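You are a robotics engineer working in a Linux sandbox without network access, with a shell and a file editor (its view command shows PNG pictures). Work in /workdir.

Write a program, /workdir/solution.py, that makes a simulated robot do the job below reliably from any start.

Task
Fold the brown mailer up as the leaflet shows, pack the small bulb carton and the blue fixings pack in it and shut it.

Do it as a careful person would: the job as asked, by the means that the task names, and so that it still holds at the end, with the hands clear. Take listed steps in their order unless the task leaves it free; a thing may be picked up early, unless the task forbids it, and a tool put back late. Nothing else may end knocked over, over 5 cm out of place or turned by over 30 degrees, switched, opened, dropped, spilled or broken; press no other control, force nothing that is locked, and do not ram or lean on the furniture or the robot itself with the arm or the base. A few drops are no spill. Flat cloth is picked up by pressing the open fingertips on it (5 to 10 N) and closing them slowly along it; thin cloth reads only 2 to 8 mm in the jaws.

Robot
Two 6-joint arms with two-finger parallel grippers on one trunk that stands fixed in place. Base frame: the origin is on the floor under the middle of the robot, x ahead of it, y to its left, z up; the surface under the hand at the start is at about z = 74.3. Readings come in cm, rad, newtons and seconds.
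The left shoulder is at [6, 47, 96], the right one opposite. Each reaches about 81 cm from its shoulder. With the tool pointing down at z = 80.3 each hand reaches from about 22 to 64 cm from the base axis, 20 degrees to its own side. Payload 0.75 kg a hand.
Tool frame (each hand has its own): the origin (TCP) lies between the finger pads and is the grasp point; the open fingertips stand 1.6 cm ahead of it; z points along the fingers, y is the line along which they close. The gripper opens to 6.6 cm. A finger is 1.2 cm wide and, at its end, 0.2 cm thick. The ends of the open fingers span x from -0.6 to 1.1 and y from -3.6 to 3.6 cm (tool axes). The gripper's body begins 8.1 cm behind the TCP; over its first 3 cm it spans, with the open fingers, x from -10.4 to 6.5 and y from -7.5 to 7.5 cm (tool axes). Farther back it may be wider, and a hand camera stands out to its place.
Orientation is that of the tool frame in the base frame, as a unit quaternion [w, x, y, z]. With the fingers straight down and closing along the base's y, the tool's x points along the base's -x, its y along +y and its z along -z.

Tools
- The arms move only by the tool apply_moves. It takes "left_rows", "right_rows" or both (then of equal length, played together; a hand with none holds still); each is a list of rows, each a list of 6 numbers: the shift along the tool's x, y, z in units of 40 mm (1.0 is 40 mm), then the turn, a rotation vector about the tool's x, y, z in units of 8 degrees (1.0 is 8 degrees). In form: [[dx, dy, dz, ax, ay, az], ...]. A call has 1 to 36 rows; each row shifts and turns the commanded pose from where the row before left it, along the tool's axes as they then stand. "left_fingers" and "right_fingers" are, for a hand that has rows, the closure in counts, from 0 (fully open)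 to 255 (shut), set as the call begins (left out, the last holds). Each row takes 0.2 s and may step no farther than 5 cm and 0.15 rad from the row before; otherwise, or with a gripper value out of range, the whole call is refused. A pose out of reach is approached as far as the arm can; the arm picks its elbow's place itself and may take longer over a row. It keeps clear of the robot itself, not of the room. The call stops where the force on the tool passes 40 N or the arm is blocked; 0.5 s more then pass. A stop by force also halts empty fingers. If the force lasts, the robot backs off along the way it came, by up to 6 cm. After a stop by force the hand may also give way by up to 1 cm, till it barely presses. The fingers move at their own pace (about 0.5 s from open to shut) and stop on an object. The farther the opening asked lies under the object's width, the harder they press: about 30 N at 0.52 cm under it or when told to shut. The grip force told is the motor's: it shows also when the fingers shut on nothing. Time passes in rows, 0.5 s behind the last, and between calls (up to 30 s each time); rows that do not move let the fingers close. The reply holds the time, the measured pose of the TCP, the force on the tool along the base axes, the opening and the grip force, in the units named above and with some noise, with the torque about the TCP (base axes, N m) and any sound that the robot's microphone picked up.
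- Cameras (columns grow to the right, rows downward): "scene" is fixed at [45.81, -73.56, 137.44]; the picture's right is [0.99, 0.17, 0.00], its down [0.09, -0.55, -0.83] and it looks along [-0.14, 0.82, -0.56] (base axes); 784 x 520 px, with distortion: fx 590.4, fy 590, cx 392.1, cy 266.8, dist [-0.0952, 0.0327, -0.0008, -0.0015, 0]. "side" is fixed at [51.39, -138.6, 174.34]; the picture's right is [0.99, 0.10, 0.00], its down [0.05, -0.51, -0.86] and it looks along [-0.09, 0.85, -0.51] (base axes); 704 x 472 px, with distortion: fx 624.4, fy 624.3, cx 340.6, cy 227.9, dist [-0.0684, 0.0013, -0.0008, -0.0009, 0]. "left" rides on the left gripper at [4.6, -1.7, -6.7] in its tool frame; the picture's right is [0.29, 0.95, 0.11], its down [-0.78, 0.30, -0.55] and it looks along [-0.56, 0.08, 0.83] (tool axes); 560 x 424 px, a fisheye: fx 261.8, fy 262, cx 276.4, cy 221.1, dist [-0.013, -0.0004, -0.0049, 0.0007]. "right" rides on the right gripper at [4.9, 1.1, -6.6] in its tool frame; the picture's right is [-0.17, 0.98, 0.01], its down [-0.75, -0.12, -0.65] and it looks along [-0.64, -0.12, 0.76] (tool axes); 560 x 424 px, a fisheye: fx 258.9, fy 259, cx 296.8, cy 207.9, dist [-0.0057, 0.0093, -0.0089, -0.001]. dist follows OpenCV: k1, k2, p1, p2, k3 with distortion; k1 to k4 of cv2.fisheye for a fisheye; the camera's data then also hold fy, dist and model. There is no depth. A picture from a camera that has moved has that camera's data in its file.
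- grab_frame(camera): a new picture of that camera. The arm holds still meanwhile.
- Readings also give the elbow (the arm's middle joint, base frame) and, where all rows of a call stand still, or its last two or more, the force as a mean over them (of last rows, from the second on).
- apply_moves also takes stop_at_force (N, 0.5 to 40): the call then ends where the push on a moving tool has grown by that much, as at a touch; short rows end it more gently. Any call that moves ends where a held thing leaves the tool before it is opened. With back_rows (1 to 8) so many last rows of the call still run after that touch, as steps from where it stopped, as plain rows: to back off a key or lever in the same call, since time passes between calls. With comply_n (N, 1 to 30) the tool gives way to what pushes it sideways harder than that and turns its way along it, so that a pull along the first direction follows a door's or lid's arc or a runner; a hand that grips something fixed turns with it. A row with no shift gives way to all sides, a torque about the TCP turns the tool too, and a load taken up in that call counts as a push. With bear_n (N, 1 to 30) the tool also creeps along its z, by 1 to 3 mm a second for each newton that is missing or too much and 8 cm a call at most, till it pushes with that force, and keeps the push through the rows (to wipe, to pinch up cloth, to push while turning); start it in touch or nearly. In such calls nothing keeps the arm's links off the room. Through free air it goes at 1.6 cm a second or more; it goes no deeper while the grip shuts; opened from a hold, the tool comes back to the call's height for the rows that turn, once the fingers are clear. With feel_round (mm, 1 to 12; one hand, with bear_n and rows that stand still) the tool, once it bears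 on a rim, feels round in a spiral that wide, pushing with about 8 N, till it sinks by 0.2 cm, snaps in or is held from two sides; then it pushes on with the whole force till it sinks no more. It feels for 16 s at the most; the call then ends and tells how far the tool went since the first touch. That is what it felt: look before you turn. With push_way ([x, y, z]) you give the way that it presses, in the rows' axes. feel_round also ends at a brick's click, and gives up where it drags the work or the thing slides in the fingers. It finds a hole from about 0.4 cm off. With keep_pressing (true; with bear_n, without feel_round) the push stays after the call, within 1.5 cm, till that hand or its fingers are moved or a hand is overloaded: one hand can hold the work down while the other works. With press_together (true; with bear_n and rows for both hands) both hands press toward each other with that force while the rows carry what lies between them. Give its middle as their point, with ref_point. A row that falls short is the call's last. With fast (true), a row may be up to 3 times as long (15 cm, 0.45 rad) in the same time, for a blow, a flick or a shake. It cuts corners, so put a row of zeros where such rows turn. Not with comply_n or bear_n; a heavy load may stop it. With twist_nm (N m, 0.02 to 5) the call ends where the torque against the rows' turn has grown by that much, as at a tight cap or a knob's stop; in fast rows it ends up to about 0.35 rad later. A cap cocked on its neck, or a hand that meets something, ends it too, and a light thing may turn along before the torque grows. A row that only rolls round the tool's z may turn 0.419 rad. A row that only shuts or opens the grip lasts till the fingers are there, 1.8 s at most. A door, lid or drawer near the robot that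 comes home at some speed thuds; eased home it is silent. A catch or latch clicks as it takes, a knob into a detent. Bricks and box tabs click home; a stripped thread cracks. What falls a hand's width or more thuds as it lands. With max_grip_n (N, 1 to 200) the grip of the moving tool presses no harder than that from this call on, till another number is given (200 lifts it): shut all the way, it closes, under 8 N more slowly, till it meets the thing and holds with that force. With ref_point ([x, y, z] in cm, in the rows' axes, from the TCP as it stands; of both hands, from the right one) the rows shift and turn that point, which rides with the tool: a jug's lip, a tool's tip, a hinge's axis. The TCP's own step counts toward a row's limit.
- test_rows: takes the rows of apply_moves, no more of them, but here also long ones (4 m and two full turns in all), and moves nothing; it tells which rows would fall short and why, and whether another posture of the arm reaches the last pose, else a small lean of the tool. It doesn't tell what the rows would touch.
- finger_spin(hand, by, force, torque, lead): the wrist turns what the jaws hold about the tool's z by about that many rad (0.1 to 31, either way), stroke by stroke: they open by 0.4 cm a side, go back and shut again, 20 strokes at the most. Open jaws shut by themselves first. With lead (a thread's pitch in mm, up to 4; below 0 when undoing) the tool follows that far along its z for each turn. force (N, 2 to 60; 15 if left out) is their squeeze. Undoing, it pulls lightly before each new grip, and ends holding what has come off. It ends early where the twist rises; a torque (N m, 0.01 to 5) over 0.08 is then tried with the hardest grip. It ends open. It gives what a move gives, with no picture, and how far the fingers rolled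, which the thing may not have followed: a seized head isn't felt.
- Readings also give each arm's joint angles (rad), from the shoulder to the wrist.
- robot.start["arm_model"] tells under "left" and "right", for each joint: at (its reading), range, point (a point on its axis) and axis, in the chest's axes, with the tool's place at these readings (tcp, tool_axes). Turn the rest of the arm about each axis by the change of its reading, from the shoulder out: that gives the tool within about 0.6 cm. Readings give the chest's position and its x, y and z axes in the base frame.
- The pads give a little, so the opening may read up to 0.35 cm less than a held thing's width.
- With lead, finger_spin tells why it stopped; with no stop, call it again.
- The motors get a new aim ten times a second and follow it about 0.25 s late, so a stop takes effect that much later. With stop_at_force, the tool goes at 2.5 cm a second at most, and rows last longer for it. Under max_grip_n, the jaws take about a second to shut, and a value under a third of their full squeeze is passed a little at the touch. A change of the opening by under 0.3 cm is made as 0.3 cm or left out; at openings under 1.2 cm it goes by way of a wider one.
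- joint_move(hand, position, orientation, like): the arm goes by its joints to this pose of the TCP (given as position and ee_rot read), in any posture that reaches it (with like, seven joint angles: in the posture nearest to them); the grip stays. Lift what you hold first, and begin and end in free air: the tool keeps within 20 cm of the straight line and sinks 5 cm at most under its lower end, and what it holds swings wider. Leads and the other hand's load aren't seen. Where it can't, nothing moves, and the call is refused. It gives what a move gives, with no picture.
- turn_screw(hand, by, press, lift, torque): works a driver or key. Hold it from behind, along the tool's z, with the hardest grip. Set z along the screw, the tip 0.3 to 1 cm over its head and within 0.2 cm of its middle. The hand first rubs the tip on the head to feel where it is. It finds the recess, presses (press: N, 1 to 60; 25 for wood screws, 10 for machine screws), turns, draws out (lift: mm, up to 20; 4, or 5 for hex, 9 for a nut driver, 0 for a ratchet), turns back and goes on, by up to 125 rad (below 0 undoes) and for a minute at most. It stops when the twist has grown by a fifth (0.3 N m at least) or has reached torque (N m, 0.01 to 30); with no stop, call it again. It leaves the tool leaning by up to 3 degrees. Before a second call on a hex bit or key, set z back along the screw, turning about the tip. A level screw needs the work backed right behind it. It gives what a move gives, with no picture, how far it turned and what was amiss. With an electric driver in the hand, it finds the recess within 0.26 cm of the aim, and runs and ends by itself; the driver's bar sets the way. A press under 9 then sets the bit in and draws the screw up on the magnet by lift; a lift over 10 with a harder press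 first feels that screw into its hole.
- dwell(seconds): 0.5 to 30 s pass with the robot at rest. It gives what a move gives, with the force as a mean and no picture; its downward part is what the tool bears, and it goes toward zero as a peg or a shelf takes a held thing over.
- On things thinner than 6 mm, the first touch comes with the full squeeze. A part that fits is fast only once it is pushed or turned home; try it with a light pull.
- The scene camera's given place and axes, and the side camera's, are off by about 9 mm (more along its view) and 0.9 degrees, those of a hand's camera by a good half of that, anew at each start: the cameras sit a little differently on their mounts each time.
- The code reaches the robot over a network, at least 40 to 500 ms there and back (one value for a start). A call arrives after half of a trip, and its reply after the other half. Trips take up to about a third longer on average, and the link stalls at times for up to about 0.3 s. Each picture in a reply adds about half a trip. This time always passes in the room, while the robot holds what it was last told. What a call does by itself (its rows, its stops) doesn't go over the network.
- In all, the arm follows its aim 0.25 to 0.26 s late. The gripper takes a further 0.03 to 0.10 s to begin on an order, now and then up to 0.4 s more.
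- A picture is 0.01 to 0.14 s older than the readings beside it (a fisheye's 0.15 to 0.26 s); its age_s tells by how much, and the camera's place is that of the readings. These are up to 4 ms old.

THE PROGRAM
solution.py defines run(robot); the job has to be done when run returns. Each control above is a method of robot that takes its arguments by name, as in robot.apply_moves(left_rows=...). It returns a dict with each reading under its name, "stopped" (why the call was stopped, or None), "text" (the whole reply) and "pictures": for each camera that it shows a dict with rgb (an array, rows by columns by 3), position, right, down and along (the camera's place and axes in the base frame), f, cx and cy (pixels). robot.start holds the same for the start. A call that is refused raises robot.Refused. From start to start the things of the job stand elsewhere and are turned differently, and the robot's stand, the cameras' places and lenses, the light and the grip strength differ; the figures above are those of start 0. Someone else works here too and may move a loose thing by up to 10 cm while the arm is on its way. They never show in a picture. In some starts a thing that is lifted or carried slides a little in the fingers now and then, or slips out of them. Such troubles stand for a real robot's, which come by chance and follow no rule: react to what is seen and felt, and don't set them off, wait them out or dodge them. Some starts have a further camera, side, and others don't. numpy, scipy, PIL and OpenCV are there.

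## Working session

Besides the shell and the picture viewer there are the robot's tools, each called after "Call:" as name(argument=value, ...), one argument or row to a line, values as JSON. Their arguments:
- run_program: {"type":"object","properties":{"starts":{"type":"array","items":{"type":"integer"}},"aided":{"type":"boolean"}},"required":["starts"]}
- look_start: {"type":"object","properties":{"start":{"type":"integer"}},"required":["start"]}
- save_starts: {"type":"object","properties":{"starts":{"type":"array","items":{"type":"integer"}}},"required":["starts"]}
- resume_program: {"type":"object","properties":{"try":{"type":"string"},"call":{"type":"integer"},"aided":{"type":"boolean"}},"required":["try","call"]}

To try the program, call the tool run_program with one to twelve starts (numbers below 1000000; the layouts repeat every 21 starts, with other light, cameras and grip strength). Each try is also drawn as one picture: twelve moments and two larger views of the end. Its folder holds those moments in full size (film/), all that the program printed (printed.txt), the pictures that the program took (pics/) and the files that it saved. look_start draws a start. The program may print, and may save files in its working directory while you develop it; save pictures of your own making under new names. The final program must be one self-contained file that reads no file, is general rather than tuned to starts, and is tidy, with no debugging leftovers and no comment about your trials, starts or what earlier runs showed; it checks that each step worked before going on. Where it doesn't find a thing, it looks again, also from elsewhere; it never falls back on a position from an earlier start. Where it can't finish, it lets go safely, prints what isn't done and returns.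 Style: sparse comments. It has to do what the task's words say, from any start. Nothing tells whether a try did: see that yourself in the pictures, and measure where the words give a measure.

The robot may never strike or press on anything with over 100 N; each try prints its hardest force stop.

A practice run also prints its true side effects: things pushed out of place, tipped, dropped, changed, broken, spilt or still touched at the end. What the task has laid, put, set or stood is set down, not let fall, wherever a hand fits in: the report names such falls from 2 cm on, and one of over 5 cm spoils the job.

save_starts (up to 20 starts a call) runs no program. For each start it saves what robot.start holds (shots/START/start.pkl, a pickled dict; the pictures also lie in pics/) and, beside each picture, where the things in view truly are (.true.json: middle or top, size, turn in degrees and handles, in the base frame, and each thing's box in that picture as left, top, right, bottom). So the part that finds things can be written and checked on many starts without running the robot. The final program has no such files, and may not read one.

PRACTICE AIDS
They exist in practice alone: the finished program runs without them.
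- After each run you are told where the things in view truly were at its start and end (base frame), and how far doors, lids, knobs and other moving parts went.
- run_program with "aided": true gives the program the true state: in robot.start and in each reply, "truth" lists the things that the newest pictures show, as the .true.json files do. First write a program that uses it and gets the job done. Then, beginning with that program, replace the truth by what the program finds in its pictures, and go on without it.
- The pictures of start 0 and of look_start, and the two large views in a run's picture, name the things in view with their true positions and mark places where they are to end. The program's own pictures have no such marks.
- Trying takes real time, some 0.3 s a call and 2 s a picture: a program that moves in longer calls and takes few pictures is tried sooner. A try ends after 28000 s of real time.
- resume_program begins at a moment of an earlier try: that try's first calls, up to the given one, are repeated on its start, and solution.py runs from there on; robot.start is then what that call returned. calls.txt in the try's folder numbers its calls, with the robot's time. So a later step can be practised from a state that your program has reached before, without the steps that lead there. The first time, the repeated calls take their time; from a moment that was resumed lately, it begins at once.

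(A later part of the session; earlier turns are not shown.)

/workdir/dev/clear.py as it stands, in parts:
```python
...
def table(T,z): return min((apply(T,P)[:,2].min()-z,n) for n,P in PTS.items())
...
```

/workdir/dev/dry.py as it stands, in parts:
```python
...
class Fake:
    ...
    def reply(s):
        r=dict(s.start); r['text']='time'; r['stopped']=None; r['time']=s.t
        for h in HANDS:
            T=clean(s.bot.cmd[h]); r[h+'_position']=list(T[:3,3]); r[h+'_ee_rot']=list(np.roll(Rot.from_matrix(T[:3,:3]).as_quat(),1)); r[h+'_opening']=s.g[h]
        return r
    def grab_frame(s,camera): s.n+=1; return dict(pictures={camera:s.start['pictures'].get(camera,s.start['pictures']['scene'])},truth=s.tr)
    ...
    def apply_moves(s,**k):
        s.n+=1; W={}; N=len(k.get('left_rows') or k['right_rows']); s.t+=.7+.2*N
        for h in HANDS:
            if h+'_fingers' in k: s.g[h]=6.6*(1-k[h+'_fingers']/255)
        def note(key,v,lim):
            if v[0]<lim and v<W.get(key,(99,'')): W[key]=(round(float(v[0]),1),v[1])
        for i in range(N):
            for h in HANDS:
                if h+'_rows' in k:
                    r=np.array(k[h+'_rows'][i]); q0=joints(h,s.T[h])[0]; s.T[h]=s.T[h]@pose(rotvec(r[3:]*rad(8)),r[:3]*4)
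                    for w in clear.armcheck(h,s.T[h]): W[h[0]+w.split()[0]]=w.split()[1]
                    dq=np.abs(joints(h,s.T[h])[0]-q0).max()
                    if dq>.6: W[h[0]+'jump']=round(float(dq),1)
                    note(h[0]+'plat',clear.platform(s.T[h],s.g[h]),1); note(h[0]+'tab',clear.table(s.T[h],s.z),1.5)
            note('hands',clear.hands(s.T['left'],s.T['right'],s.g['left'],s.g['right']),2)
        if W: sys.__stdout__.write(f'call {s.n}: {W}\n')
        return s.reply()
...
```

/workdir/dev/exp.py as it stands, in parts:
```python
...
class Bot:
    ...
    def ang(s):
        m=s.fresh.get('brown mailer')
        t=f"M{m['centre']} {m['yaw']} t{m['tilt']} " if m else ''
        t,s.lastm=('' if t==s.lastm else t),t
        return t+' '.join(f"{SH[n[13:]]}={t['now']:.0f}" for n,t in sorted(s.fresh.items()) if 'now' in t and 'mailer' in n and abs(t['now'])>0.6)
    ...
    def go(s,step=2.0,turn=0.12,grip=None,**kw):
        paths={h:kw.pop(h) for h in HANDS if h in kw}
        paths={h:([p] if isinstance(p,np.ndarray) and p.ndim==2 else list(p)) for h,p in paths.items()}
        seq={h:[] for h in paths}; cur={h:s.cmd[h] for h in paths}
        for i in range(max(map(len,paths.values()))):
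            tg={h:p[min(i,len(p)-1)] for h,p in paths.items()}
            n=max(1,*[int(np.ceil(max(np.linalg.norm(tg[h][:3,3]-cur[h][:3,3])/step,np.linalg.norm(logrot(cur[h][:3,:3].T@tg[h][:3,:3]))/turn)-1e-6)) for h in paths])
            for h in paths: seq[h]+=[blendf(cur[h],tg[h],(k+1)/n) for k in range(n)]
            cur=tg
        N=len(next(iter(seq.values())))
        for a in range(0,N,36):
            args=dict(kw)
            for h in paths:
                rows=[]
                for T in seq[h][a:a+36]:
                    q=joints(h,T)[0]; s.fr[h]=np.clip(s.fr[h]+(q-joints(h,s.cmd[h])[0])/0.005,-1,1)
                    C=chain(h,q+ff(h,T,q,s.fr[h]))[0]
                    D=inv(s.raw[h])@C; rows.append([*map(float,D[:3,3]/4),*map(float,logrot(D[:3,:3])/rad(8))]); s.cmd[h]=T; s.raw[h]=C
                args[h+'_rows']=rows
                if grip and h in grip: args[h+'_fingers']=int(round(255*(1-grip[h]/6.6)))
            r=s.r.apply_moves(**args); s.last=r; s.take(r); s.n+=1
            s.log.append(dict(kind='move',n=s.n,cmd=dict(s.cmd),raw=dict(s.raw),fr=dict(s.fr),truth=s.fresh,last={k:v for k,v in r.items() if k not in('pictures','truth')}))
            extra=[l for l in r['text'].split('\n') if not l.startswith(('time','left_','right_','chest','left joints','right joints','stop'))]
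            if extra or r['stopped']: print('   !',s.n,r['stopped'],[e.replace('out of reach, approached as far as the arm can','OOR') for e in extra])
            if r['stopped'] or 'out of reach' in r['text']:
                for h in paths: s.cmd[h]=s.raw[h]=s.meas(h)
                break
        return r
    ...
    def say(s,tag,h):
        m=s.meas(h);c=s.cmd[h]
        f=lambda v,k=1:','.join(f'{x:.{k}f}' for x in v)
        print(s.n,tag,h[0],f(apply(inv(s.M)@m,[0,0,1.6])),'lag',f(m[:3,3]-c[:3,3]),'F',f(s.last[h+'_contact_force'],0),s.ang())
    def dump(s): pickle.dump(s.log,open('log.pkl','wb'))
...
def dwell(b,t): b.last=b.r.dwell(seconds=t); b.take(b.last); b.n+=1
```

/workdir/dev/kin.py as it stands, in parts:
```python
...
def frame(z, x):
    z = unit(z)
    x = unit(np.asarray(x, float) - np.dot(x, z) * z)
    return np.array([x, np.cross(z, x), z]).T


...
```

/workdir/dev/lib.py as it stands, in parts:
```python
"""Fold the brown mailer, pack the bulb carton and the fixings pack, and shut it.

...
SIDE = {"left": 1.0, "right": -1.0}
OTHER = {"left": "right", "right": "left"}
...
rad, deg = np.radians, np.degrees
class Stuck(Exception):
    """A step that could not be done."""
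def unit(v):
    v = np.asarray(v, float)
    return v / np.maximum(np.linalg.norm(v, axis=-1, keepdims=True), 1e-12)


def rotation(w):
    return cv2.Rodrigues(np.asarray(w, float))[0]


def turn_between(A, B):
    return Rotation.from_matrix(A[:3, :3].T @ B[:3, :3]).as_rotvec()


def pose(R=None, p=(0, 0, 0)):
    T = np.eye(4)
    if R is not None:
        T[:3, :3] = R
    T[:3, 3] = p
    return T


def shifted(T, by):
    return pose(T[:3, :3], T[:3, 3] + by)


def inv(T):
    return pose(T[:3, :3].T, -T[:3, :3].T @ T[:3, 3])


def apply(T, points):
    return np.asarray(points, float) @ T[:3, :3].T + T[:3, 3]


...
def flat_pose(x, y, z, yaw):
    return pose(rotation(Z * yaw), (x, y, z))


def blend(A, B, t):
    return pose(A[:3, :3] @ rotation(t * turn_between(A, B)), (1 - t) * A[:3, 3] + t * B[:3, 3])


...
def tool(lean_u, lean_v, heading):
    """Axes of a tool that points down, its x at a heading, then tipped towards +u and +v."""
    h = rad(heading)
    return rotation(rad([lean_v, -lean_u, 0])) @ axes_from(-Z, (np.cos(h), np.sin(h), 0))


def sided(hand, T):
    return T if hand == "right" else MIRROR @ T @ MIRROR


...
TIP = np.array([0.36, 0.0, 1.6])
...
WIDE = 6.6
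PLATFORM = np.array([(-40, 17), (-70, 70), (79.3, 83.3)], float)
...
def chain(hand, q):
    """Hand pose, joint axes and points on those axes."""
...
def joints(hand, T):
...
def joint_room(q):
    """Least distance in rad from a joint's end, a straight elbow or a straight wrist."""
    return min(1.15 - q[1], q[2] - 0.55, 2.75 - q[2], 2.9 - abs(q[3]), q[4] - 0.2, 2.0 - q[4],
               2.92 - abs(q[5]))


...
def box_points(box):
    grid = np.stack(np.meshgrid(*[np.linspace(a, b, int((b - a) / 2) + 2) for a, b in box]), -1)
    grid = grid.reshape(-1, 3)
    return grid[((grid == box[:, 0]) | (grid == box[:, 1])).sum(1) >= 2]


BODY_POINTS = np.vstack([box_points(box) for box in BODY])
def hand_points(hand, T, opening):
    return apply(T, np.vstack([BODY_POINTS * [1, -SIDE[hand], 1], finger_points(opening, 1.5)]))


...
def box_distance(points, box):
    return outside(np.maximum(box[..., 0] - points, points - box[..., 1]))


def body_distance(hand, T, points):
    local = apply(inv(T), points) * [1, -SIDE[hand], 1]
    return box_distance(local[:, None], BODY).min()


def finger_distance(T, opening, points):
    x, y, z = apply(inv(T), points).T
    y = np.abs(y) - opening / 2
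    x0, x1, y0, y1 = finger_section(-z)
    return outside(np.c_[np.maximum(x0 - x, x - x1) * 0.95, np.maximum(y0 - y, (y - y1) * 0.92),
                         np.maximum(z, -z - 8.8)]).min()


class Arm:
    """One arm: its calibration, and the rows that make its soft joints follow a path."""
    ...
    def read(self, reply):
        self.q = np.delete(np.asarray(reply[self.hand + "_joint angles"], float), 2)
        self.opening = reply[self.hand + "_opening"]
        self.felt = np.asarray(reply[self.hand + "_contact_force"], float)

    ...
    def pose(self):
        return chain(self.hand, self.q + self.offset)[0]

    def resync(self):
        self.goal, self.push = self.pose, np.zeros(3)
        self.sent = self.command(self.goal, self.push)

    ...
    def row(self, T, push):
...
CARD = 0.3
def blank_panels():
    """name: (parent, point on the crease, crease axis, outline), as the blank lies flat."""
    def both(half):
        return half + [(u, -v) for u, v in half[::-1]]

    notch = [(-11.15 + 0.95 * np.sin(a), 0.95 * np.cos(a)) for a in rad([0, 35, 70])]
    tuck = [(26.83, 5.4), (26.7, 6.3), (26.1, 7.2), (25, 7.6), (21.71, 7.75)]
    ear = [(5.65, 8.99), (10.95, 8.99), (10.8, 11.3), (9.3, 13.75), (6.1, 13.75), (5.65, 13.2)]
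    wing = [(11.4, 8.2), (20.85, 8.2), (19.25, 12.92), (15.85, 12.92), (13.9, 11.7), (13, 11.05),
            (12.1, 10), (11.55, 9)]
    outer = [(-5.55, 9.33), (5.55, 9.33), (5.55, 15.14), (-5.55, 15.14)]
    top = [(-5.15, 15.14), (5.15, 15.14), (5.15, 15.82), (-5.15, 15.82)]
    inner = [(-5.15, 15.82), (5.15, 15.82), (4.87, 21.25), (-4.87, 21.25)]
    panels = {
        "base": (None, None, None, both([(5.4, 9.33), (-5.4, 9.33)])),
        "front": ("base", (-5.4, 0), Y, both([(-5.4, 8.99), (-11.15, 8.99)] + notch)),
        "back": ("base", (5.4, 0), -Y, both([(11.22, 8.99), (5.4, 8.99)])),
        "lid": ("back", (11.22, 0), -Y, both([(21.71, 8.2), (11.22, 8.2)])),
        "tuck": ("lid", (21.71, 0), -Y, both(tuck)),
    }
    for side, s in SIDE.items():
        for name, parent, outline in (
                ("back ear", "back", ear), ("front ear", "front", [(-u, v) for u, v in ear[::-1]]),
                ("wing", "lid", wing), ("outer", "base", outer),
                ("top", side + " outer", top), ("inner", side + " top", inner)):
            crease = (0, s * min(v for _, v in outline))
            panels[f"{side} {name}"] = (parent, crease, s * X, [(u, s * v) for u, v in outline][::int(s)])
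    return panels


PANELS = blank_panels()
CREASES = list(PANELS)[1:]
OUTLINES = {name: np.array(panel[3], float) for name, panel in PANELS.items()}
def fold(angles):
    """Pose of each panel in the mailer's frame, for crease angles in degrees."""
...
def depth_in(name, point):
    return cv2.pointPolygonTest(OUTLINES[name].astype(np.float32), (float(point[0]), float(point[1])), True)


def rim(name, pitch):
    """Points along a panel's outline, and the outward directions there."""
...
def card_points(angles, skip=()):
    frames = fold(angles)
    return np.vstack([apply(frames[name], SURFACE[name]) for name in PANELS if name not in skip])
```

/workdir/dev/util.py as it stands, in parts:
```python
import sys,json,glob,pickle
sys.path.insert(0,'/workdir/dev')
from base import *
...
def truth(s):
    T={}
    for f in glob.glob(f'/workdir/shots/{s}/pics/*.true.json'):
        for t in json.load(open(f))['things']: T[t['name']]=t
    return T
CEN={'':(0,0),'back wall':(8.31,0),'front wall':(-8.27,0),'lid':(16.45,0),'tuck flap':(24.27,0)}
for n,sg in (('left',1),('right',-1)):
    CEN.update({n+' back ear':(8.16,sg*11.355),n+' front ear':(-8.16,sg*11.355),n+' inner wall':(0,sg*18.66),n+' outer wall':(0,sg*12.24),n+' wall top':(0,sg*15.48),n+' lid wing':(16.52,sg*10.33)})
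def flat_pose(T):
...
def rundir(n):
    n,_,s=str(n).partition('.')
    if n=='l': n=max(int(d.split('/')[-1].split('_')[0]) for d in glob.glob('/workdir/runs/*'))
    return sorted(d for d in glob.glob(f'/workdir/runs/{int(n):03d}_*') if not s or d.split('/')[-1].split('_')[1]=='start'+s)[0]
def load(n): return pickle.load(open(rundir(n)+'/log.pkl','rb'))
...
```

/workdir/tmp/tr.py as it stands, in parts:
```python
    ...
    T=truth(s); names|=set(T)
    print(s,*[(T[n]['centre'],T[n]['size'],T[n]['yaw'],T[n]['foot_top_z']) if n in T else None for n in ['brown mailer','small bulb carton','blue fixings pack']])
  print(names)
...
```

```bash
cd /workdir/src
cat > 30_vision.py <<'E'
# Seeing

class Picture:
    def __init__(self, data):
        self.rgb = cv2.GaussianBlur(np.asarray(data["rgb"], np.float32), (0, 0), 0.7) + 4
        self.tint = np.log(self.rgb[..., 0] / self.rgb[..., 1])
        self.light = self.rgb.max(2)
        u, _, vt = np.linalg.svd(np.array([data["right"], data["down"], data["along"]], float).T)
        self.T = pose(u @ vt, data["position"])
        self.f = np.array([data["f"], data.get("fy", data["f"])], float)
        self.c = np.array([data["cx"], data["cy"]], float)
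        self.k = np.asarray(data["dist"], float)
        self.q = None

    def pixels(self, local):
        r = np.maximum(np.hypot(local[..., 0], local[..., 1]), 1e-9)
        t = np.arctan2(r, local[..., 2])
        s, k = np.minimum(t * t, 1.7), self.k
        t = t * (1 + s * (k[0] + s * (k[1] + s * (k[2] + s * k[3]))))
        return local[..., :2] * (t / r)[..., None] * self.f + self.c

    def project(self, points, T=None):
        return self.pixels(apply(inv(self.T if T is None else T), points))


def sample(image, px):
    return map_coordinates(image, [px[..., 1], px[..., 0]], order=1, cval=0)


def nudged(T, x):
    return T @ pose(rotation(x[:3]), x[3:])


def crossing(profiles):
    """Where each profile passes from its first value to its last, in samples."""
    left = (profiles - profiles[:, -1:]) / (profiles[:, :1] - profiles[:, -1:] + 1e-6)
    return np.clip(left, 0, 1).sum(1) - 0.5


def search_lines(picture, T, points, along, reach):
    px = picture.project(points, T)
    d = picture.project(points + 0.02 * along, T) - px
    normals = unit(np.c_[-d[:, 1], d[:, 0]])
    steps = np.arange(-reach - 4, reach + 4.1, 0.5)
    return px[:, None] + normals[:, None] * steps[None, :, None], normals, steps


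def best_steps(lines, normals, values, score, least):
    """Sub-pixel place of the best scoring step on each search line."""
    k, i = score.argmax(1), np.arange(len(score))
    fine = 0.5 * crossing(values[i[:, None], k[:, None] + np.arange(3, 14)])
    return lines[i, k + 3] + normals * fine[:, None], normals, score[i, k] > least


def finger_edges(picture, T, points, along, reach):
    lines, normals, _ = search_lines(picture, T, points, along, reach)
    light = sample(picture.light, lines)
    score = (light[:, 10:-6] - light[:, 6:-10]) / (light[:, 4:-12] + 15)
    return best_steps(lines, normals, light, score, 0.15)


def table_edges(picture, T, points, along, reach):
    """Edges from brown card to green table."""
    lines, normals, steps = search_lines(picture, T, points, along, reach)
    tint, light = sample(picture.tint, lines), sample(picture.light, lines)
    inner, outer = tint[:, :-16], tint[:, 16:]
    ok = (inner > 0.03) & (outer < 0) & (inner - outer > 0.27) & (light[:, :-16] > 60)
    ok &= light[:, 16:] > 0.45 * light[:, :-16]
    score = (tint[:, 6:-10] - tint[:, 10:-6]) * ok * (1 - 0.3 * np.abs(steps[8:-8]) / reach)
    return best_steps(lines, normals, tint, score, 0.07)


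def fit_camera(picture, T, points, along, find_edges, reaches, spread):
    """The camera pose that lays known edges on the picture, its information and its support."""
    x, information, support = np.zeros(6), np.zeros((6, 6)), 0
    for reach in reaches:
        px, normals, ok = find_edges(picture, nudged(T, x), points, along, reach)

        def misfit(y):
            return np.r_[((picture.project(points, nudged(T, y)) - px) * normals).sum(1)[ok], y / spread]

        fit = least_squares(misfit, x, loss="cauchy", f_scale=reach / 4, x_scale=spread, max_nfev=12)
        x, information = fit.x, fit.jac[:-6].T @ fit.jac[:-6]
        support = (np.abs(fit.fun[:-6]) < 1).sum()
    return nudged(T, x), information, support


def finger_outline(opening):
    corners = np.array([(1.11, 1.45, -3), (0.49, 0.18, 0), (0.49, 0, 0), (-0.49, 0, 0), (-1.53, 0.28, -3)])
    points, along = [], []
    for s in (1, -1):
        c = (corners + Y * opening / 2) * [1, s, 1]
        for a, b, count in ((c[0], c[1], 14), (c[2], c[3], 6), (c[3], c[4], 14)):
            points += [a + (b - a) * t for t in np.linspace(0, 1, count + 2)[1:-1]]
            along += [s * unit(b - a)] * count
    return np.array(points), np.array(along)


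def blank_outline():
    edge = [(p, d) for name in PANELS for p, d in zip(*rim(name, 0.5))
            if all(depth_in(other, p + 0.6 * d) < -0.35 for other in PANELS)
            and not (abs(p[1]) > 21.2 and 1.6 < abs(p[0]) < 4.05)]
    return np.array([p for p, _ in edge]), np.array([d for _, d in edge])


BLANK_EDGE, BLANK_OUT = blank_outline()


def camera_over_blank(picture, T, reaches):
    """The camera's pose in the frame of the flat blank, from a guess at it."""
    facing = ((T[:3, 3] - BLANK_EDGE) * BLANK_OUT).sum(1) > 0
    points = BLANK_EDGE + np.outer(np.where(facing, -0.5, 0.5) * CARD, Z)
    return fit_camera(picture, T, points, np.cross(Z, BLANK_OUT), table_edges, reaches,
                      np.repeat([0.03, 0.7], 3))


def find_blank(pictures, height):
    """Rough pose of the flat blank, by matching its shape to the brown seen on the table."""
    xs, ys = np.arange(-10, 90, 0.5), np.arange(-65, 65, 0.5)
    ground = np.stack([*np.meshgrid(xs, ys, indexing="ij"), np.full((len(xs), len(ys)), height)], -1)
    brown = np.zeros(ground.shape[:2], np.float32)
    for picture in pictures:
        px = picture.project(ground)
        tint, light = sample(picture.tint, px), sample(picture.light, px)
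        brown += (light > 70) * (((tint > 0.07) & (tint < 0.55)) * 1.0 - (tint < -0.05))
    best = (-np.inf, None)
    for yaw in rad(np.arange(-180, 180, 3)):
        shape = np.zeros((129, 129), np.float32)
        for outline in OUTLINES.values():
            corners = (outline @ rotation(Z * yaw)[:2, :2].T)[:, ::-1] * 2 + 64
            cv2.fillPoly(shape, [np.round(corners).astype(np.int32)], 1.0)
        shape = 2 * shape - cv2.dilate(shape, np.ones((13, 13), np.uint8))
        _, score, _, (j, i) = cv2.minMaxLoc(cv2.matchTemplate(brown, shape, cv2.TM_CCORR))
        if score > best[0]:
            best = (score, flat_pose(xs[i + 64], ys[j + 64], height, yaw))
    return best[1]


def calibrate(arms, pictures, M):
    """Joint offsets, camera mounts and the blank's pose, from views of the flat blank."""
    mount_spread = np.repeat([0.006, 0.5], 3)
    given = {hand: arm.mount for hand, arm in arms.items()}

    def weight(information, floor):
        spread = np.linalg.inv(information + 1e-3 * np.eye(6)) * 0.5 + np.diag(np.repeat(floor, 3) ** 2)
        return np.linalg.cholesky(np.linalg.inv(spread)).T

    def error(seen, T):
        return seen[1] @ np.r_[turn_between(seen[0], T), apply(inv(seen[0]), T[:3, 3])]

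    def adopt(x):
        for (hand, arm), part in zip(arms.items(), x[4:].reshape(-1, 12)):
            arm.offset, arm.mount = 0.03 * part[:6], nudged(given[hand], part[6:] * mount_spread)
        return M @ flat_pose(*x[:3], 0.05 * x[3])

    def camera(arm, picture):
        return chain(arm.hand, picture.q + arm.offset)[0] @ arm.mount

    def misfit(x):
        back = inv(adopt(x))
        return np.concatenate([x[4:], *[error(seen, arms[hand].mount) for hand, seen in mounts.items()],
                               *[error(seen, back @ camera(arm, picture)) for arm, picture, seen in views]])

    mounts = {}
    for hand, arm in arms.items():
        fits = [fit_camera(picture, arm.mount, *finger_outline(arm.opening), finger_edges,
                           (30, 20, 10, 5, 3), mount_spread) for picture in pictures[hand]]
        fits = sorted(fits, key=lambda fit: -fit[2])[:5]
        middle = np.median([fit[0][:3, 3] for fit in fits], 0)
        T, information, _ = min(fits, key=lambda fit: np.linalg.norm(fit[0][:3, 3] - middle))
        mounts[hand] = (T, weight(information, [0.004, 0.02]))
    x, views = np.zeros(4 + 12 * len(arms)), []
    for reaches in ((30, 30, 20, 12, 8, 5, 3), (15, 8, 5, 3), (5, 3)):
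        x = least_squares(misfit, x, loss="soft_l1", f_scale=2.0, max_nfev=30).x
        back, views = inv(adopt(x)), []
        for hand, arm in arms.items():
            for picture in pictures[hand]:
                T, information, support = camera_over_blank(picture, back @ camera(arm, picture), reaches)
                if support >= 40:
                    views.append((arm, picture, (T, weight(information, [0.002, 0.05]))))
    fit = least_squares(misfit, x, loss="soft_l1", f_scale=2.0, max_nfev=30)
    found = adopt(fit.x)
    for hand, arm in arms.items():
        for picture in pictures[hand]:
            picture.T = camera(arm, picture)
    enough = all(sum(view[0] is arm for view in views) >= 4 for arm in arms.values())
    return found, enough and np.median(np.abs(fit.fun)) < 2
E
cat > 40_rig.py <<'E'
# Moving

class Rig:
    """Both arms, what is known of the mailer, and moves that keep clear of it."""

    def __init__(self, robot):
        self.robot = robot
        self.arms = {hand: Arm(hand, robot.start) for hand in SIDE}
        for hand, arm in self.arms.items():
            arm.mount = inv(arm.pose) @ Picture(robot.start["pictures"][hand]).T
            arm.sent = pose(tool(0, 0, 180), apply(arm.pose, -TIP) + 0.65 * Z)
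        self.M = flat_pose(35, 0, 74.3, 0)
        self.angles = dict.fromkeys(CREASES, 0.0)
        self.items = {}
        self.heard = ""

    def note(self, reply):
        for arm in self.arms.values():
            arm.read(reply)
        self.heard += reply["text"]

    def wait(self, seconds):
        self.note(self.robot.dwell(seconds=float(np.clip(seconds, 0.5, 30))))

    def look(self, hand):
        arm = self.arms[hand]
        picture = Picture(self.robot.grab_frame(camera=hand)["pictures"][hand])
        picture.T, picture.q = arm.pose @ arm.mount, arm.q
        return picture

    def play(self, tracks, grip=None, **options):
        """Sends one row for each (pose, push) of the tracks; False if the robot cut them short."""
        for hand, width in (grip or {}).items():
            self.arms[hand].width = width
            options[hand + "_fingers"] = int(round(255 * (1 - np.clip(width / WIDE, 0, 1))))
        for first in range(0, max(map(len, tracks.values())), 36):
            rows = {hand + "_rows": [self.arms[hand].row(*point) for point in track[first:first + 36]]
                    for hand, track in tracks.items()}
            reply = self.robot.apply_moves(**rows, **options)
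            self.note(reply)
            if reply["stopped"] or "out of reach" in reply["text"]:
                for hand in tracks:
                    self.arms[hand].resync()
                return False
        return True

    def move(self, hand, path, push=(0, 0, 0), step=1.0, grip=None, **options):
        """Goes through the poses in straight lines while the push changes evenly to the one given."""
        arm = self.arms[hand]
        poses = [arm.goal]
        for T in np.reshape(path, (-1, 4, 4)):
            last = poses[-1]
            count = int(max(np.linalg.norm(T[:3, 3] - last[:3, 3]) / step,
                            np.linalg.norm(turn_between(last, T)) / 0.1)) + 1
            poses += [blend(last, T, (k + 1) / count) for k in range(count)]
        poses += poses[-1:] * int(np.linalg.norm(np.subtract(push, arm.push)) / 1.5 + 2 - len(poses))
        pushes = np.linspace(arm.push, push, len(poses))
        return self.play({hand: list(zip(poses, pushes))[1:]}, None if grip is None else {hand: grip}, **options)

    def sweep(self, routes, grip=None):
        """Moves hands along routes of joint angles."""
        tracks = {}
        for hand, route in routes.items():
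            route = [joints(hand, self.arms[hand].goal), *route]
            tracks[hand] = []
            for a, b in zip(route, route[1:]):
                way = [chain(hand, q)[0] for q in np.linspace(a, b, 9)]
                pace = max(max(np.linalg.norm(B[:3, 3] - A[:3, 3]) / 3, np.linalg.norm(turn_between(A, B)) / 0.13)
                           for A, B in zip(way, way[1:]))
                count = int(max(8 * pace, np.abs(b - a).max() / 0.2)) + 2
                tracks[hand] += [(chain(hand, q)[0], np.zeros(3)) for q in np.linspace(a, b, count)[1:]]
        length = max(map(len, tracks.values())) + 2
        return self.play({hand: track + track[-1:] * (length - len(track)) for hand, track in tracks.items()}, grip)

    def obstacles(self, hand):
        other = self.arms[OTHER[hand]]
        things = [apply(T, box_points(np.c_[-size, size] / 2)) for T, size in self.items.values()]
        return np.vstack([apply(self.M, card_points(self.angles)), *things,
                          hand_points(other.hand, other.pose, other.opening)])

    def clearance(self, hand, T, opening, obstacles):
        own = hand_points(hand, T, opening)
        return min(body_distance(hand, T, obstacles), finger_distance(T, opening, obstacles),
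                   box_distance(own, PLATFORM).min(), own[:, 2].min() - self.M[2, 3],
                   self.back_limit - own[:, 0].max())

    def route(self, hand, T, margin=1.5):
        """A short list of joint angles that leads to T and keeps the hand clear of everything."""
        arm, obstacles = self.arms[hand], self.obstacles(hand)
        start, end = joints(hand, arm.goal), joints(hand, T)
        scale = np.array([55, 50, 35, 15, 22, 10])

        def room(q):
            return self.clearance(hand, chain(hand, q)[0], arm.opening, obstacles)

        ends = [(q, room(q)) for q in (start, end)]

        def free(a, b):
            count = int(np.linalg.norm((b - a) * scale) / 1.2) + 2
            for q in np.linspace(a, b, count)[np.argsort(np.arange(count) % 4, kind="stable")]:
                least = min(margin, *[had - 0.15 + 0.1 * np.linalg.norm((q - e) * scale) for e, had in ends])
                if room(q) < least:
                    return False
            return True

        if free(start, end):
            return [end]
        random = np.random.default_rng(0)
        trees = [[[start]], [[end]]]
        for attempt in range(1500):
            tree, facing = trees[attempt % 2], trees[1 - attempt % 2]
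            branch = tree[random.integers(len(tree))]
            last = chain(hand, branch[-1])[0]
            away = random.uniform(0, 5) * Z - random.uniform(0, 5) * last[:3, 2] + random.normal(0, 2.5, 3)
            q = joints(hand, shifted(last, away))
            q[3:] += random.uniform(0, 0.6) * random.integers(2) * (facing[0][0] - q)[3:]
            if joint_room(q) < min(0, joint_room(branch[-1])) or not free(branch[-1], q):
                continue
            tree.append(branch + [q])
            nearest = min(facing, key=lambda way: np.linalg.norm((way[-1] - q) * scale) - 3 * len(way))
            if free(q, nearest[-1]):
                way = (tree[-1] + nearest[::-1])[::1 if attempt % 2 == 0 else -1]
                for k in range(len(way) - 2, 0, -1):
                    if free(way[k - 1], way[k + 1]):
                        del way[k]
                return way[1:]
        raise Stuck(f"the {hand} hand finds no clear way")

    def travel(self, hand, T, grip=None):
        if grip is not None and abs(grip - self.arms[hand].width) > 0.05:
            self.move(hand, self.arms[hand].goal, grip=grip)
        if not self.sweep({hand: self.route(hand, T)}):
            raise Stuck(f"the {hand} hand was stopped on its way")

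    back_limit = 57.0
E
cd ../dev; ./build; cat > t_cal.py <<'E'
import pickle,sys,time
import util as U
from lib import *
np.set_printoptions(precision=2,suppress=True,linewidth=200)
for s in range(20):
    st=U.start(s); Mt=U.flat_pose(U.truth(s)); M=find_blank([Picture(st['pictures'][h]) for h in SIDE],74.3); D=inv(Mt)@M
    print(s,D[:2,3].round(1),round(deg(np.arctan2(D[1,0],D[0,0]))),end=' | ')
print()
for run,s in (('6.6',6),('6.18',18),('3',7)):
    class R: start=U.start(s)
    rig=Rig(R); pics={h:[] for h in SIDE}; t=time.time()
    for e in U.load(run):
        if e['kind']=='pic' and e['cam'] in SIDE and (run=='3' or e['tag']=='blank') and len(pics[e['cam']])<8 and e['last'][e['cam']+'_opening']>6.5:
            p=Picture(e['pic']); p.q=np.delete(e['last'][e['cam']+'_joint angles'],2); pics[e['cam']].append(p)
    M=find_blank([Picture(R.start['pictures'][h]) for h in SIDE],74.3)
    M,ok=calibrate(rig.arms,pics,M); D=inv(U.flat_pose(U.truth(s)))@M
    print(run,ok,D[:3,3],deg(np.arctan2(D[1,0],D[0,0])).round(2),[(a.offset*1000).round() for a in rig.arms.values()],round(time.time()-t,1))
E
python3 t_cal.py
```

```text
0 [1.2 0.1] -3 | 1 [1.1 0.8] -2 | 2 [-0.7 -0.8] 2 | 3 [3.5 0.6] -3 | 4 [-0.7  1.3] -1 | 5 [-0.2  0.7] 1 | 6 [0.9 0.6] -2 | 7 [ 0.7 -1.8] 1 | 8 [ 0.3 -0.3] 1 | 9 [ 1.6 -1.5] 2 | 10 [ 0.8 -0.3] -1 | 11 [-0.4 -0.4] -2 | 12 [2.1 3.4] 4 | 13 [ 0.6 -0.4] -1 | 14 [-0.7  2. ] -2 | 15 [-1.   1.8] -2 | 16 [1.  1.5] -2 | 17 [-1.  -1.6] -4 | 18 [-0.5  0.5] 1 | 19 [ 0.4 -1.1] 4 | 
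6.6 True [ 0.55 -0.36 -0.09] -0.61 [array([  0.,   6.,  -5.,  33., -45., -58.]), array([-12.,   1.,   3.,  14., -12., -14.])] 2.6
6.18 True [ 0.4  -0.11 -0.01] -0.23 [array([  6.,  10.,  -4.,  -4., -25., -27.]), array([ 16.,  13., -14., -43.,  -8.,  53.])] 3.0
3 True [-0.21 -0.17 -0.25] -0.67 [array([ 18.,  19., -13., -43.,   5.,  -8.]), array([-15.,   5.,  -2.,  49.,  19., -18.])] 3.2
```

```bash
cd /workdir/dev; cat > h.py <<'E'
"""Dev harness: logging robot, truth, marks for resume, dry run."""
import sys,os,pickle,copy,contextlib,glob,time,traceback
sys.path.insert(0,'/workdir/dev')
import util as U
import lib
from lib import *
np.set_printoptions(precision=2,suppress=True,linewidth=200)
NAME={'':'base','front wall':'front','back wall':'back','lid':'lid','tuck flap':'tuck'}
SHORT={'front':'F','back':'B','lid':'L','tuck':'T'}
for s in SIDE:
    for a,b,c in (('front ear','front ear','fe'),('back ear','back ear','be'),('outer wall','outer','o'),('wall top','top','t'),('inner wall','inner','i'),('lid wing','wing','w')):
        NAME[s+' '+a]=s+' '+b; SHORT[s+' '+b]=s[0]+c
def yaw(M): return np.arctan2(M[1,0],M[0,0])
class Spy:
    def __init__(s,robot):
        s.r=robot; s.start=robot.start; s.Refused=robot.Refused; s.n=0; s.log=[]; s.ang=dict.fromkeys(CREASES,0.); s.Mt=None; s.G=np.eye(4); s.T={}; s.marks={}; s.tag=''; s.said={}; s.t=0; s.tilt=0; s.take(robot.start); s.rig=None
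    def take(s,r):
        s.t=r.get('time',s.t); fresh={t['name']:t for t in r.get('truth',[])}; s.T.update(fresh)
        s.fresh={NAME[n[13:]]:t for n,t in fresh.items() if n.startswith('brown mailer') and n[13:] in NAME}
        for n,t in s.fresh.items():
            if 'now' in t: s.ang[n]=t['now']
        F=fold(s.ang); A=[];B=[]
        def known(n): return n=='base' or n in s.fresh and known(PANELS[n][0])
        for k,n in NAME.items():
            if n in s.fresh and known(n): A.append(apply(F[n],[*U.CEN[k],.15])); B.append(s.fresh[n]['centre'])
        if len(A)>2:
            A=np.array(A);B=np.array(B);a=A-A.mean(0);b=B-B.mean(0)
            R=rotation(Z*np.arctan2((a[:,0]*b[:,1]-a[:,1]*b[:,0]).sum(),(a*b)[:,:2].sum())); s.Mt=pose(R,B.mean(0)-R@A.mean(0))
        if 'base' in s.fresh: s.tilt=s.fresh['base'].get('tilt',0)
    def __getattr__(s,name):
        if name.startswith('__'): raise AttributeError
        def call(**k):
            r=getattr(s.r,name)(**k); s.n+=1; s.take(r)
            e=dict(kind=name,n=s.n,tag=s.tag,ang=dict(s.ang),fresh=set(s.fresh),Mt=s.Mt,G=s.G,tilt=s.tilt,state=s.state(),items={k:v for k,v in s.T.items() if k in('small bulb carton','blue fixings pack')})
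            if name=='grab_frame': e.update(cam=k['camera'],pic=r['pictures'][k['camera']],kind='pic',M=s.Mt,truth={})
            else:
                e.update(text=r['text'])
                extra=[l for l in r['text'].split('\n') if not l.startswith(('time','left_','right_','chest','left joints','right joints','stop'))]
                if extra or r.get('stopped'): print('   !',s.n,r.get('stopped'),[x.replace('out of reach, approached as far as the arm can','OOR') for x in extra])
            s.log.append(e); return r
        return call
    def state(s): return copy.deepcopy({k:v for k,v in vars(s.rig).items() if k not in ('robot','heard') and not callable(v)})
    def mark(s,name):
        s.marks[name]=dict(rig=s.state(),spy=copy.deepcopy({k:getattr(s,k) for k in ('n','ang','Mt','G','T')})); print(f'== {name} call {s.n} t{s.t:.0f}')
    def restore(s,run,name):
        m=pickle.load(open(U.rundir(run)+'/marks.pkl','rb'))[name]; vars(s.rig).update(m['rig']); vars(s).update(m['spy'])
        if isinstance(s.r,Fake): s.r.sync()
    def gauge(s):
        if s.Mt is not None: s.G=s.rig.M@inv(s.Mt)
    def sync(s):
        if isinstance(s.r,Fake): return
        z=s.rig.M[2,3]; s.rig.M=s.G@s.Mt; s.rig.M[2,3]=z; s.rig.angles.update(s.ang)
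    def pic(s,cam,tag=''):
        s.tag=tag; s.grab_frame(camera=cam); s.tag=''
    def say(s,tag,h=None):
        f=lambda v,k=1:','.join(f'{x:.{k}f}' for x in v); t=f'{s.n} {tag}'
        if h: a=s.rig.arms[h]; t+=f" {h[0]} {f(apply(inv(s.rig.M),a.pose[:3,3]))} lag {f(a.pose[:3,3]-a.goal[:3,3])} F {f(a.felt,0)} g{a.opening:.1f}"
        if s.Mt is not None:
            D=inv(s.rig.M)@s.G@s.Mt; v=np.r_[D[:3,3],deg(yaw(D))/5]
            if np.abs(v-s.said.get('M',0)).max()>.12 or s.tilt: t+=f' dM {f(D[:3,3])},{deg(yaw(D)):.1f}'+(f' tilt{s.tilt}' if s.tilt else ''); s.said['M']=v
            for n in CREASES:
                if abs(s.ang[n]-s.said.get(n,0))>1: t+=f' {SHORT[n]}={s.ang[n]:.0f}'; s.said[n]=s.ang[n]
        print(t)
class Fake:
    Refused=Exception
    def __init__(s,S): s.start=U.start(S); s.start['truth']=list(U.truth(S).values()); s.t=0
    def sync(s): pass
    def reply(s):
        r=dict(text='time',stopped=None,time=s.t)
        for h,a in s.spy.rig.arms.items(): r.update({h+'_joint angles':np.insert(joints(h,a.goal)-a.offset,2,0),h+'_opening':a.width,h+'_contact_force':[0,0,0]})
        return r
    def grab_frame(s,camera): return dict(pictures={camera:s.start['pictures'].get(camera,s.start['pictures']['scene'])})
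    def dwell(s,seconds): s.t+=seconds; return s.reply()
    def apply_moves(s,**k):
        s.t+=.7+.2*len(k.get('left_rows') or k['right_rows']); rig=s.spy.rig; W={}
        for h,Ts in s.rows.items():
            a=rig.arms[h]; o=rig.arms[OTHER[h]]
            for T in Ts:
                P=hand_points(h,T,a.width); O=hand_points(o.hand,o.goal,o.width)
                for key,v,lim in (('joint',joint_room(joints(h,T)),0),('plat',box_distance(P,PLATFORM).min(),1),('table',apply(T,BODY_POINTS*[1,-SIDE[h],1])[:,2].min()-rig.M[2,3],1),('hands',min(body_distance(h,T,O),body_distance(o.hand,o.goal,P),finger_distance(T,a.width,O)) if len(s.rows)==1 else 9,1.4)):
                    if v<min(lim,W.get(h[0]+key,9)): W[h[0]+key]=round(float(v),2)
        s.rows={}
        if W: print(f'   warn {s.spy.n+1}: {W}')
        return s.reply()
def launch(robot,main,cls=None):
    spy=Spy(robot); rig=spy.rig=(cls or getattr(lib,'Job',Rig))(spy)
    if isinstance(robot,Fake):
        robot.spy=spy; robot.rows={}; row=Arm.row
        def spyrow(a,T,p): robot.rows.setdefault(a.hand,[]).append(T); return row(a,T,p)
        Arm.row=spyrow; spy.dry=True; main(rig,spy); print('calls',spy.n,'time',round(robot.t)); return
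    spy.dry=False
    with open('out.txt','w',buffering=1) as f, contextlib.redirect_stdout(f):
        try: main(rig,spy)
        except Exception: print(traceback.format_exc()[-700:])
        finally: pickle.dump(spy.log,open('log.pkl','wb')); pickle.dump(spy.marks,open('marks.pkl','wb'))
E
cat > dry <<'E'
#!/bin/bash
/workdir/dev/build; cd /workdir/tmp; python3 -c "
import sys; sys.path[:0]=['/workdir/dev','/workdir']
import h,solution
h.Spy.say=lambda *a:None
solution.run(h.Fake(${1:-7}))"
E
cat > mk <<'E'
#!/bin/bash
{ echo "import sys; sys.path.insert(0,'/workdir/dev')
from h import *
def run(robot): launch(robot,main)"; cat; } > /workdir/solution.py
/workdir/dev/dry $1
E
chmod +x dry mk
cat > ../src/50_job.py <<'E'
# The job

SURVEY = [(36, -22, 22, 0, 0, -170), (47, -14, 11, 10, -10, -30), (28, -19, 11, 30, 15, -50),
          (29, -10, 10, 25, 5, 140), (41, -8, 13, -25, 50, 70), (37, -23, 10, -20, 35, -160),
          (37, -20, 9, -30, 50, -60), (33, -24, 14, 5, 15, -110)]


class Job(Rig):
    def survey(self):
        """Finds the flat blank and calibrates both arms on it."""
        pictures = {hand: [] for hand in SIDE}
        for x, y, z, *attitude in SURVEY:
            q = joints("right", pose(tool(*attitude), (x, y, self.M[2, 3] + z)))
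            routes = {}
            for hand, arm in self.arms.items():
                between = chain(hand, (q + joints(hand, arm.goal)) / 2)[0]
                routes[hand] = [joints(hand, shifted(between, (0, 7 * SIDE[hand], 3))), q]
            self.sweep(routes)
            for hand in SIDE:
                pictures[hand].append(self.look(hand))
        self.M = find_blank(pictures["left"] + pictures["right"], self.M[2, 3])
        self.M, good = calibrate(self.arms, pictures, self.M)
        if not good:
            raise Stuck("the flat mailer was not found")

    def at(self, hand, R, point, lead=(0, 0, 0)):
        """The hand's pose that puts its own point lead at a point of the mailer's frame."""
        return self.M @ sided(hand, pose(R, np.asarray(point, float) - R @ lead))

    def hold(self, hand, R, point, force=8.0, opening=WIDE):
        T = self.at(hand, R, (*point, CARD), (-0.49 * np.sign(R[2, 0]), 0, 0))
        self.travel(hand, shifted(T, 2 * Z), opening)
        self.move(hand, T, step=0.7)
        self.move(hand, T, push=-force * Z)

    def let_go(self, hand):
        T = self.arms[hand].goal
        self.move(hand, shifted(T, 0.2 * Z), step=0.1)
        self.move(hand, shifted(T, 2 * Z))

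    def slide(self, hand, goal):
        self.hold(hand, tool(0, 12, -90), (0, -4))
        grasp = inv(self.M) @ self.arms[hand].goal
        self.move(hand, [blend(self.M, goal, t) @ grasp for t in np.linspace(0, 1, 6)[1:]], push=-8 * Z)
        self.let_go(hand)
        self.M = goal
E
./mk 6 <<'E'
def main(j,s):
    if s.dry:
        lib.calibrate=lambda *a:(s.Mt,True)
    j.survey(); s.gauge(); print(s.G[:3,3],(inv(s.Mt)@j.M)[:3,3],[(a.offset*1000).round() for a in j.arms.values()]); j.wait(.5); s.mark('cal')
    j.slide('left',flat_pose(max(j.M[0,3],31.5),0,j.M[2,3],0)); s.say('slid'); s.pic('left'); s.pic('right'); s.sync(); j.wait(.5); s.mark('slid')
E
```

```text
[-0.  0.  0.] [0. 0. 0.] [array([0., 0., 0., 0., 0., 0.]), array([0., 0., 0., 0., 0., 0.])]
== cal call 25 t34
== slid call 34 t46
calls 34 time 46
```

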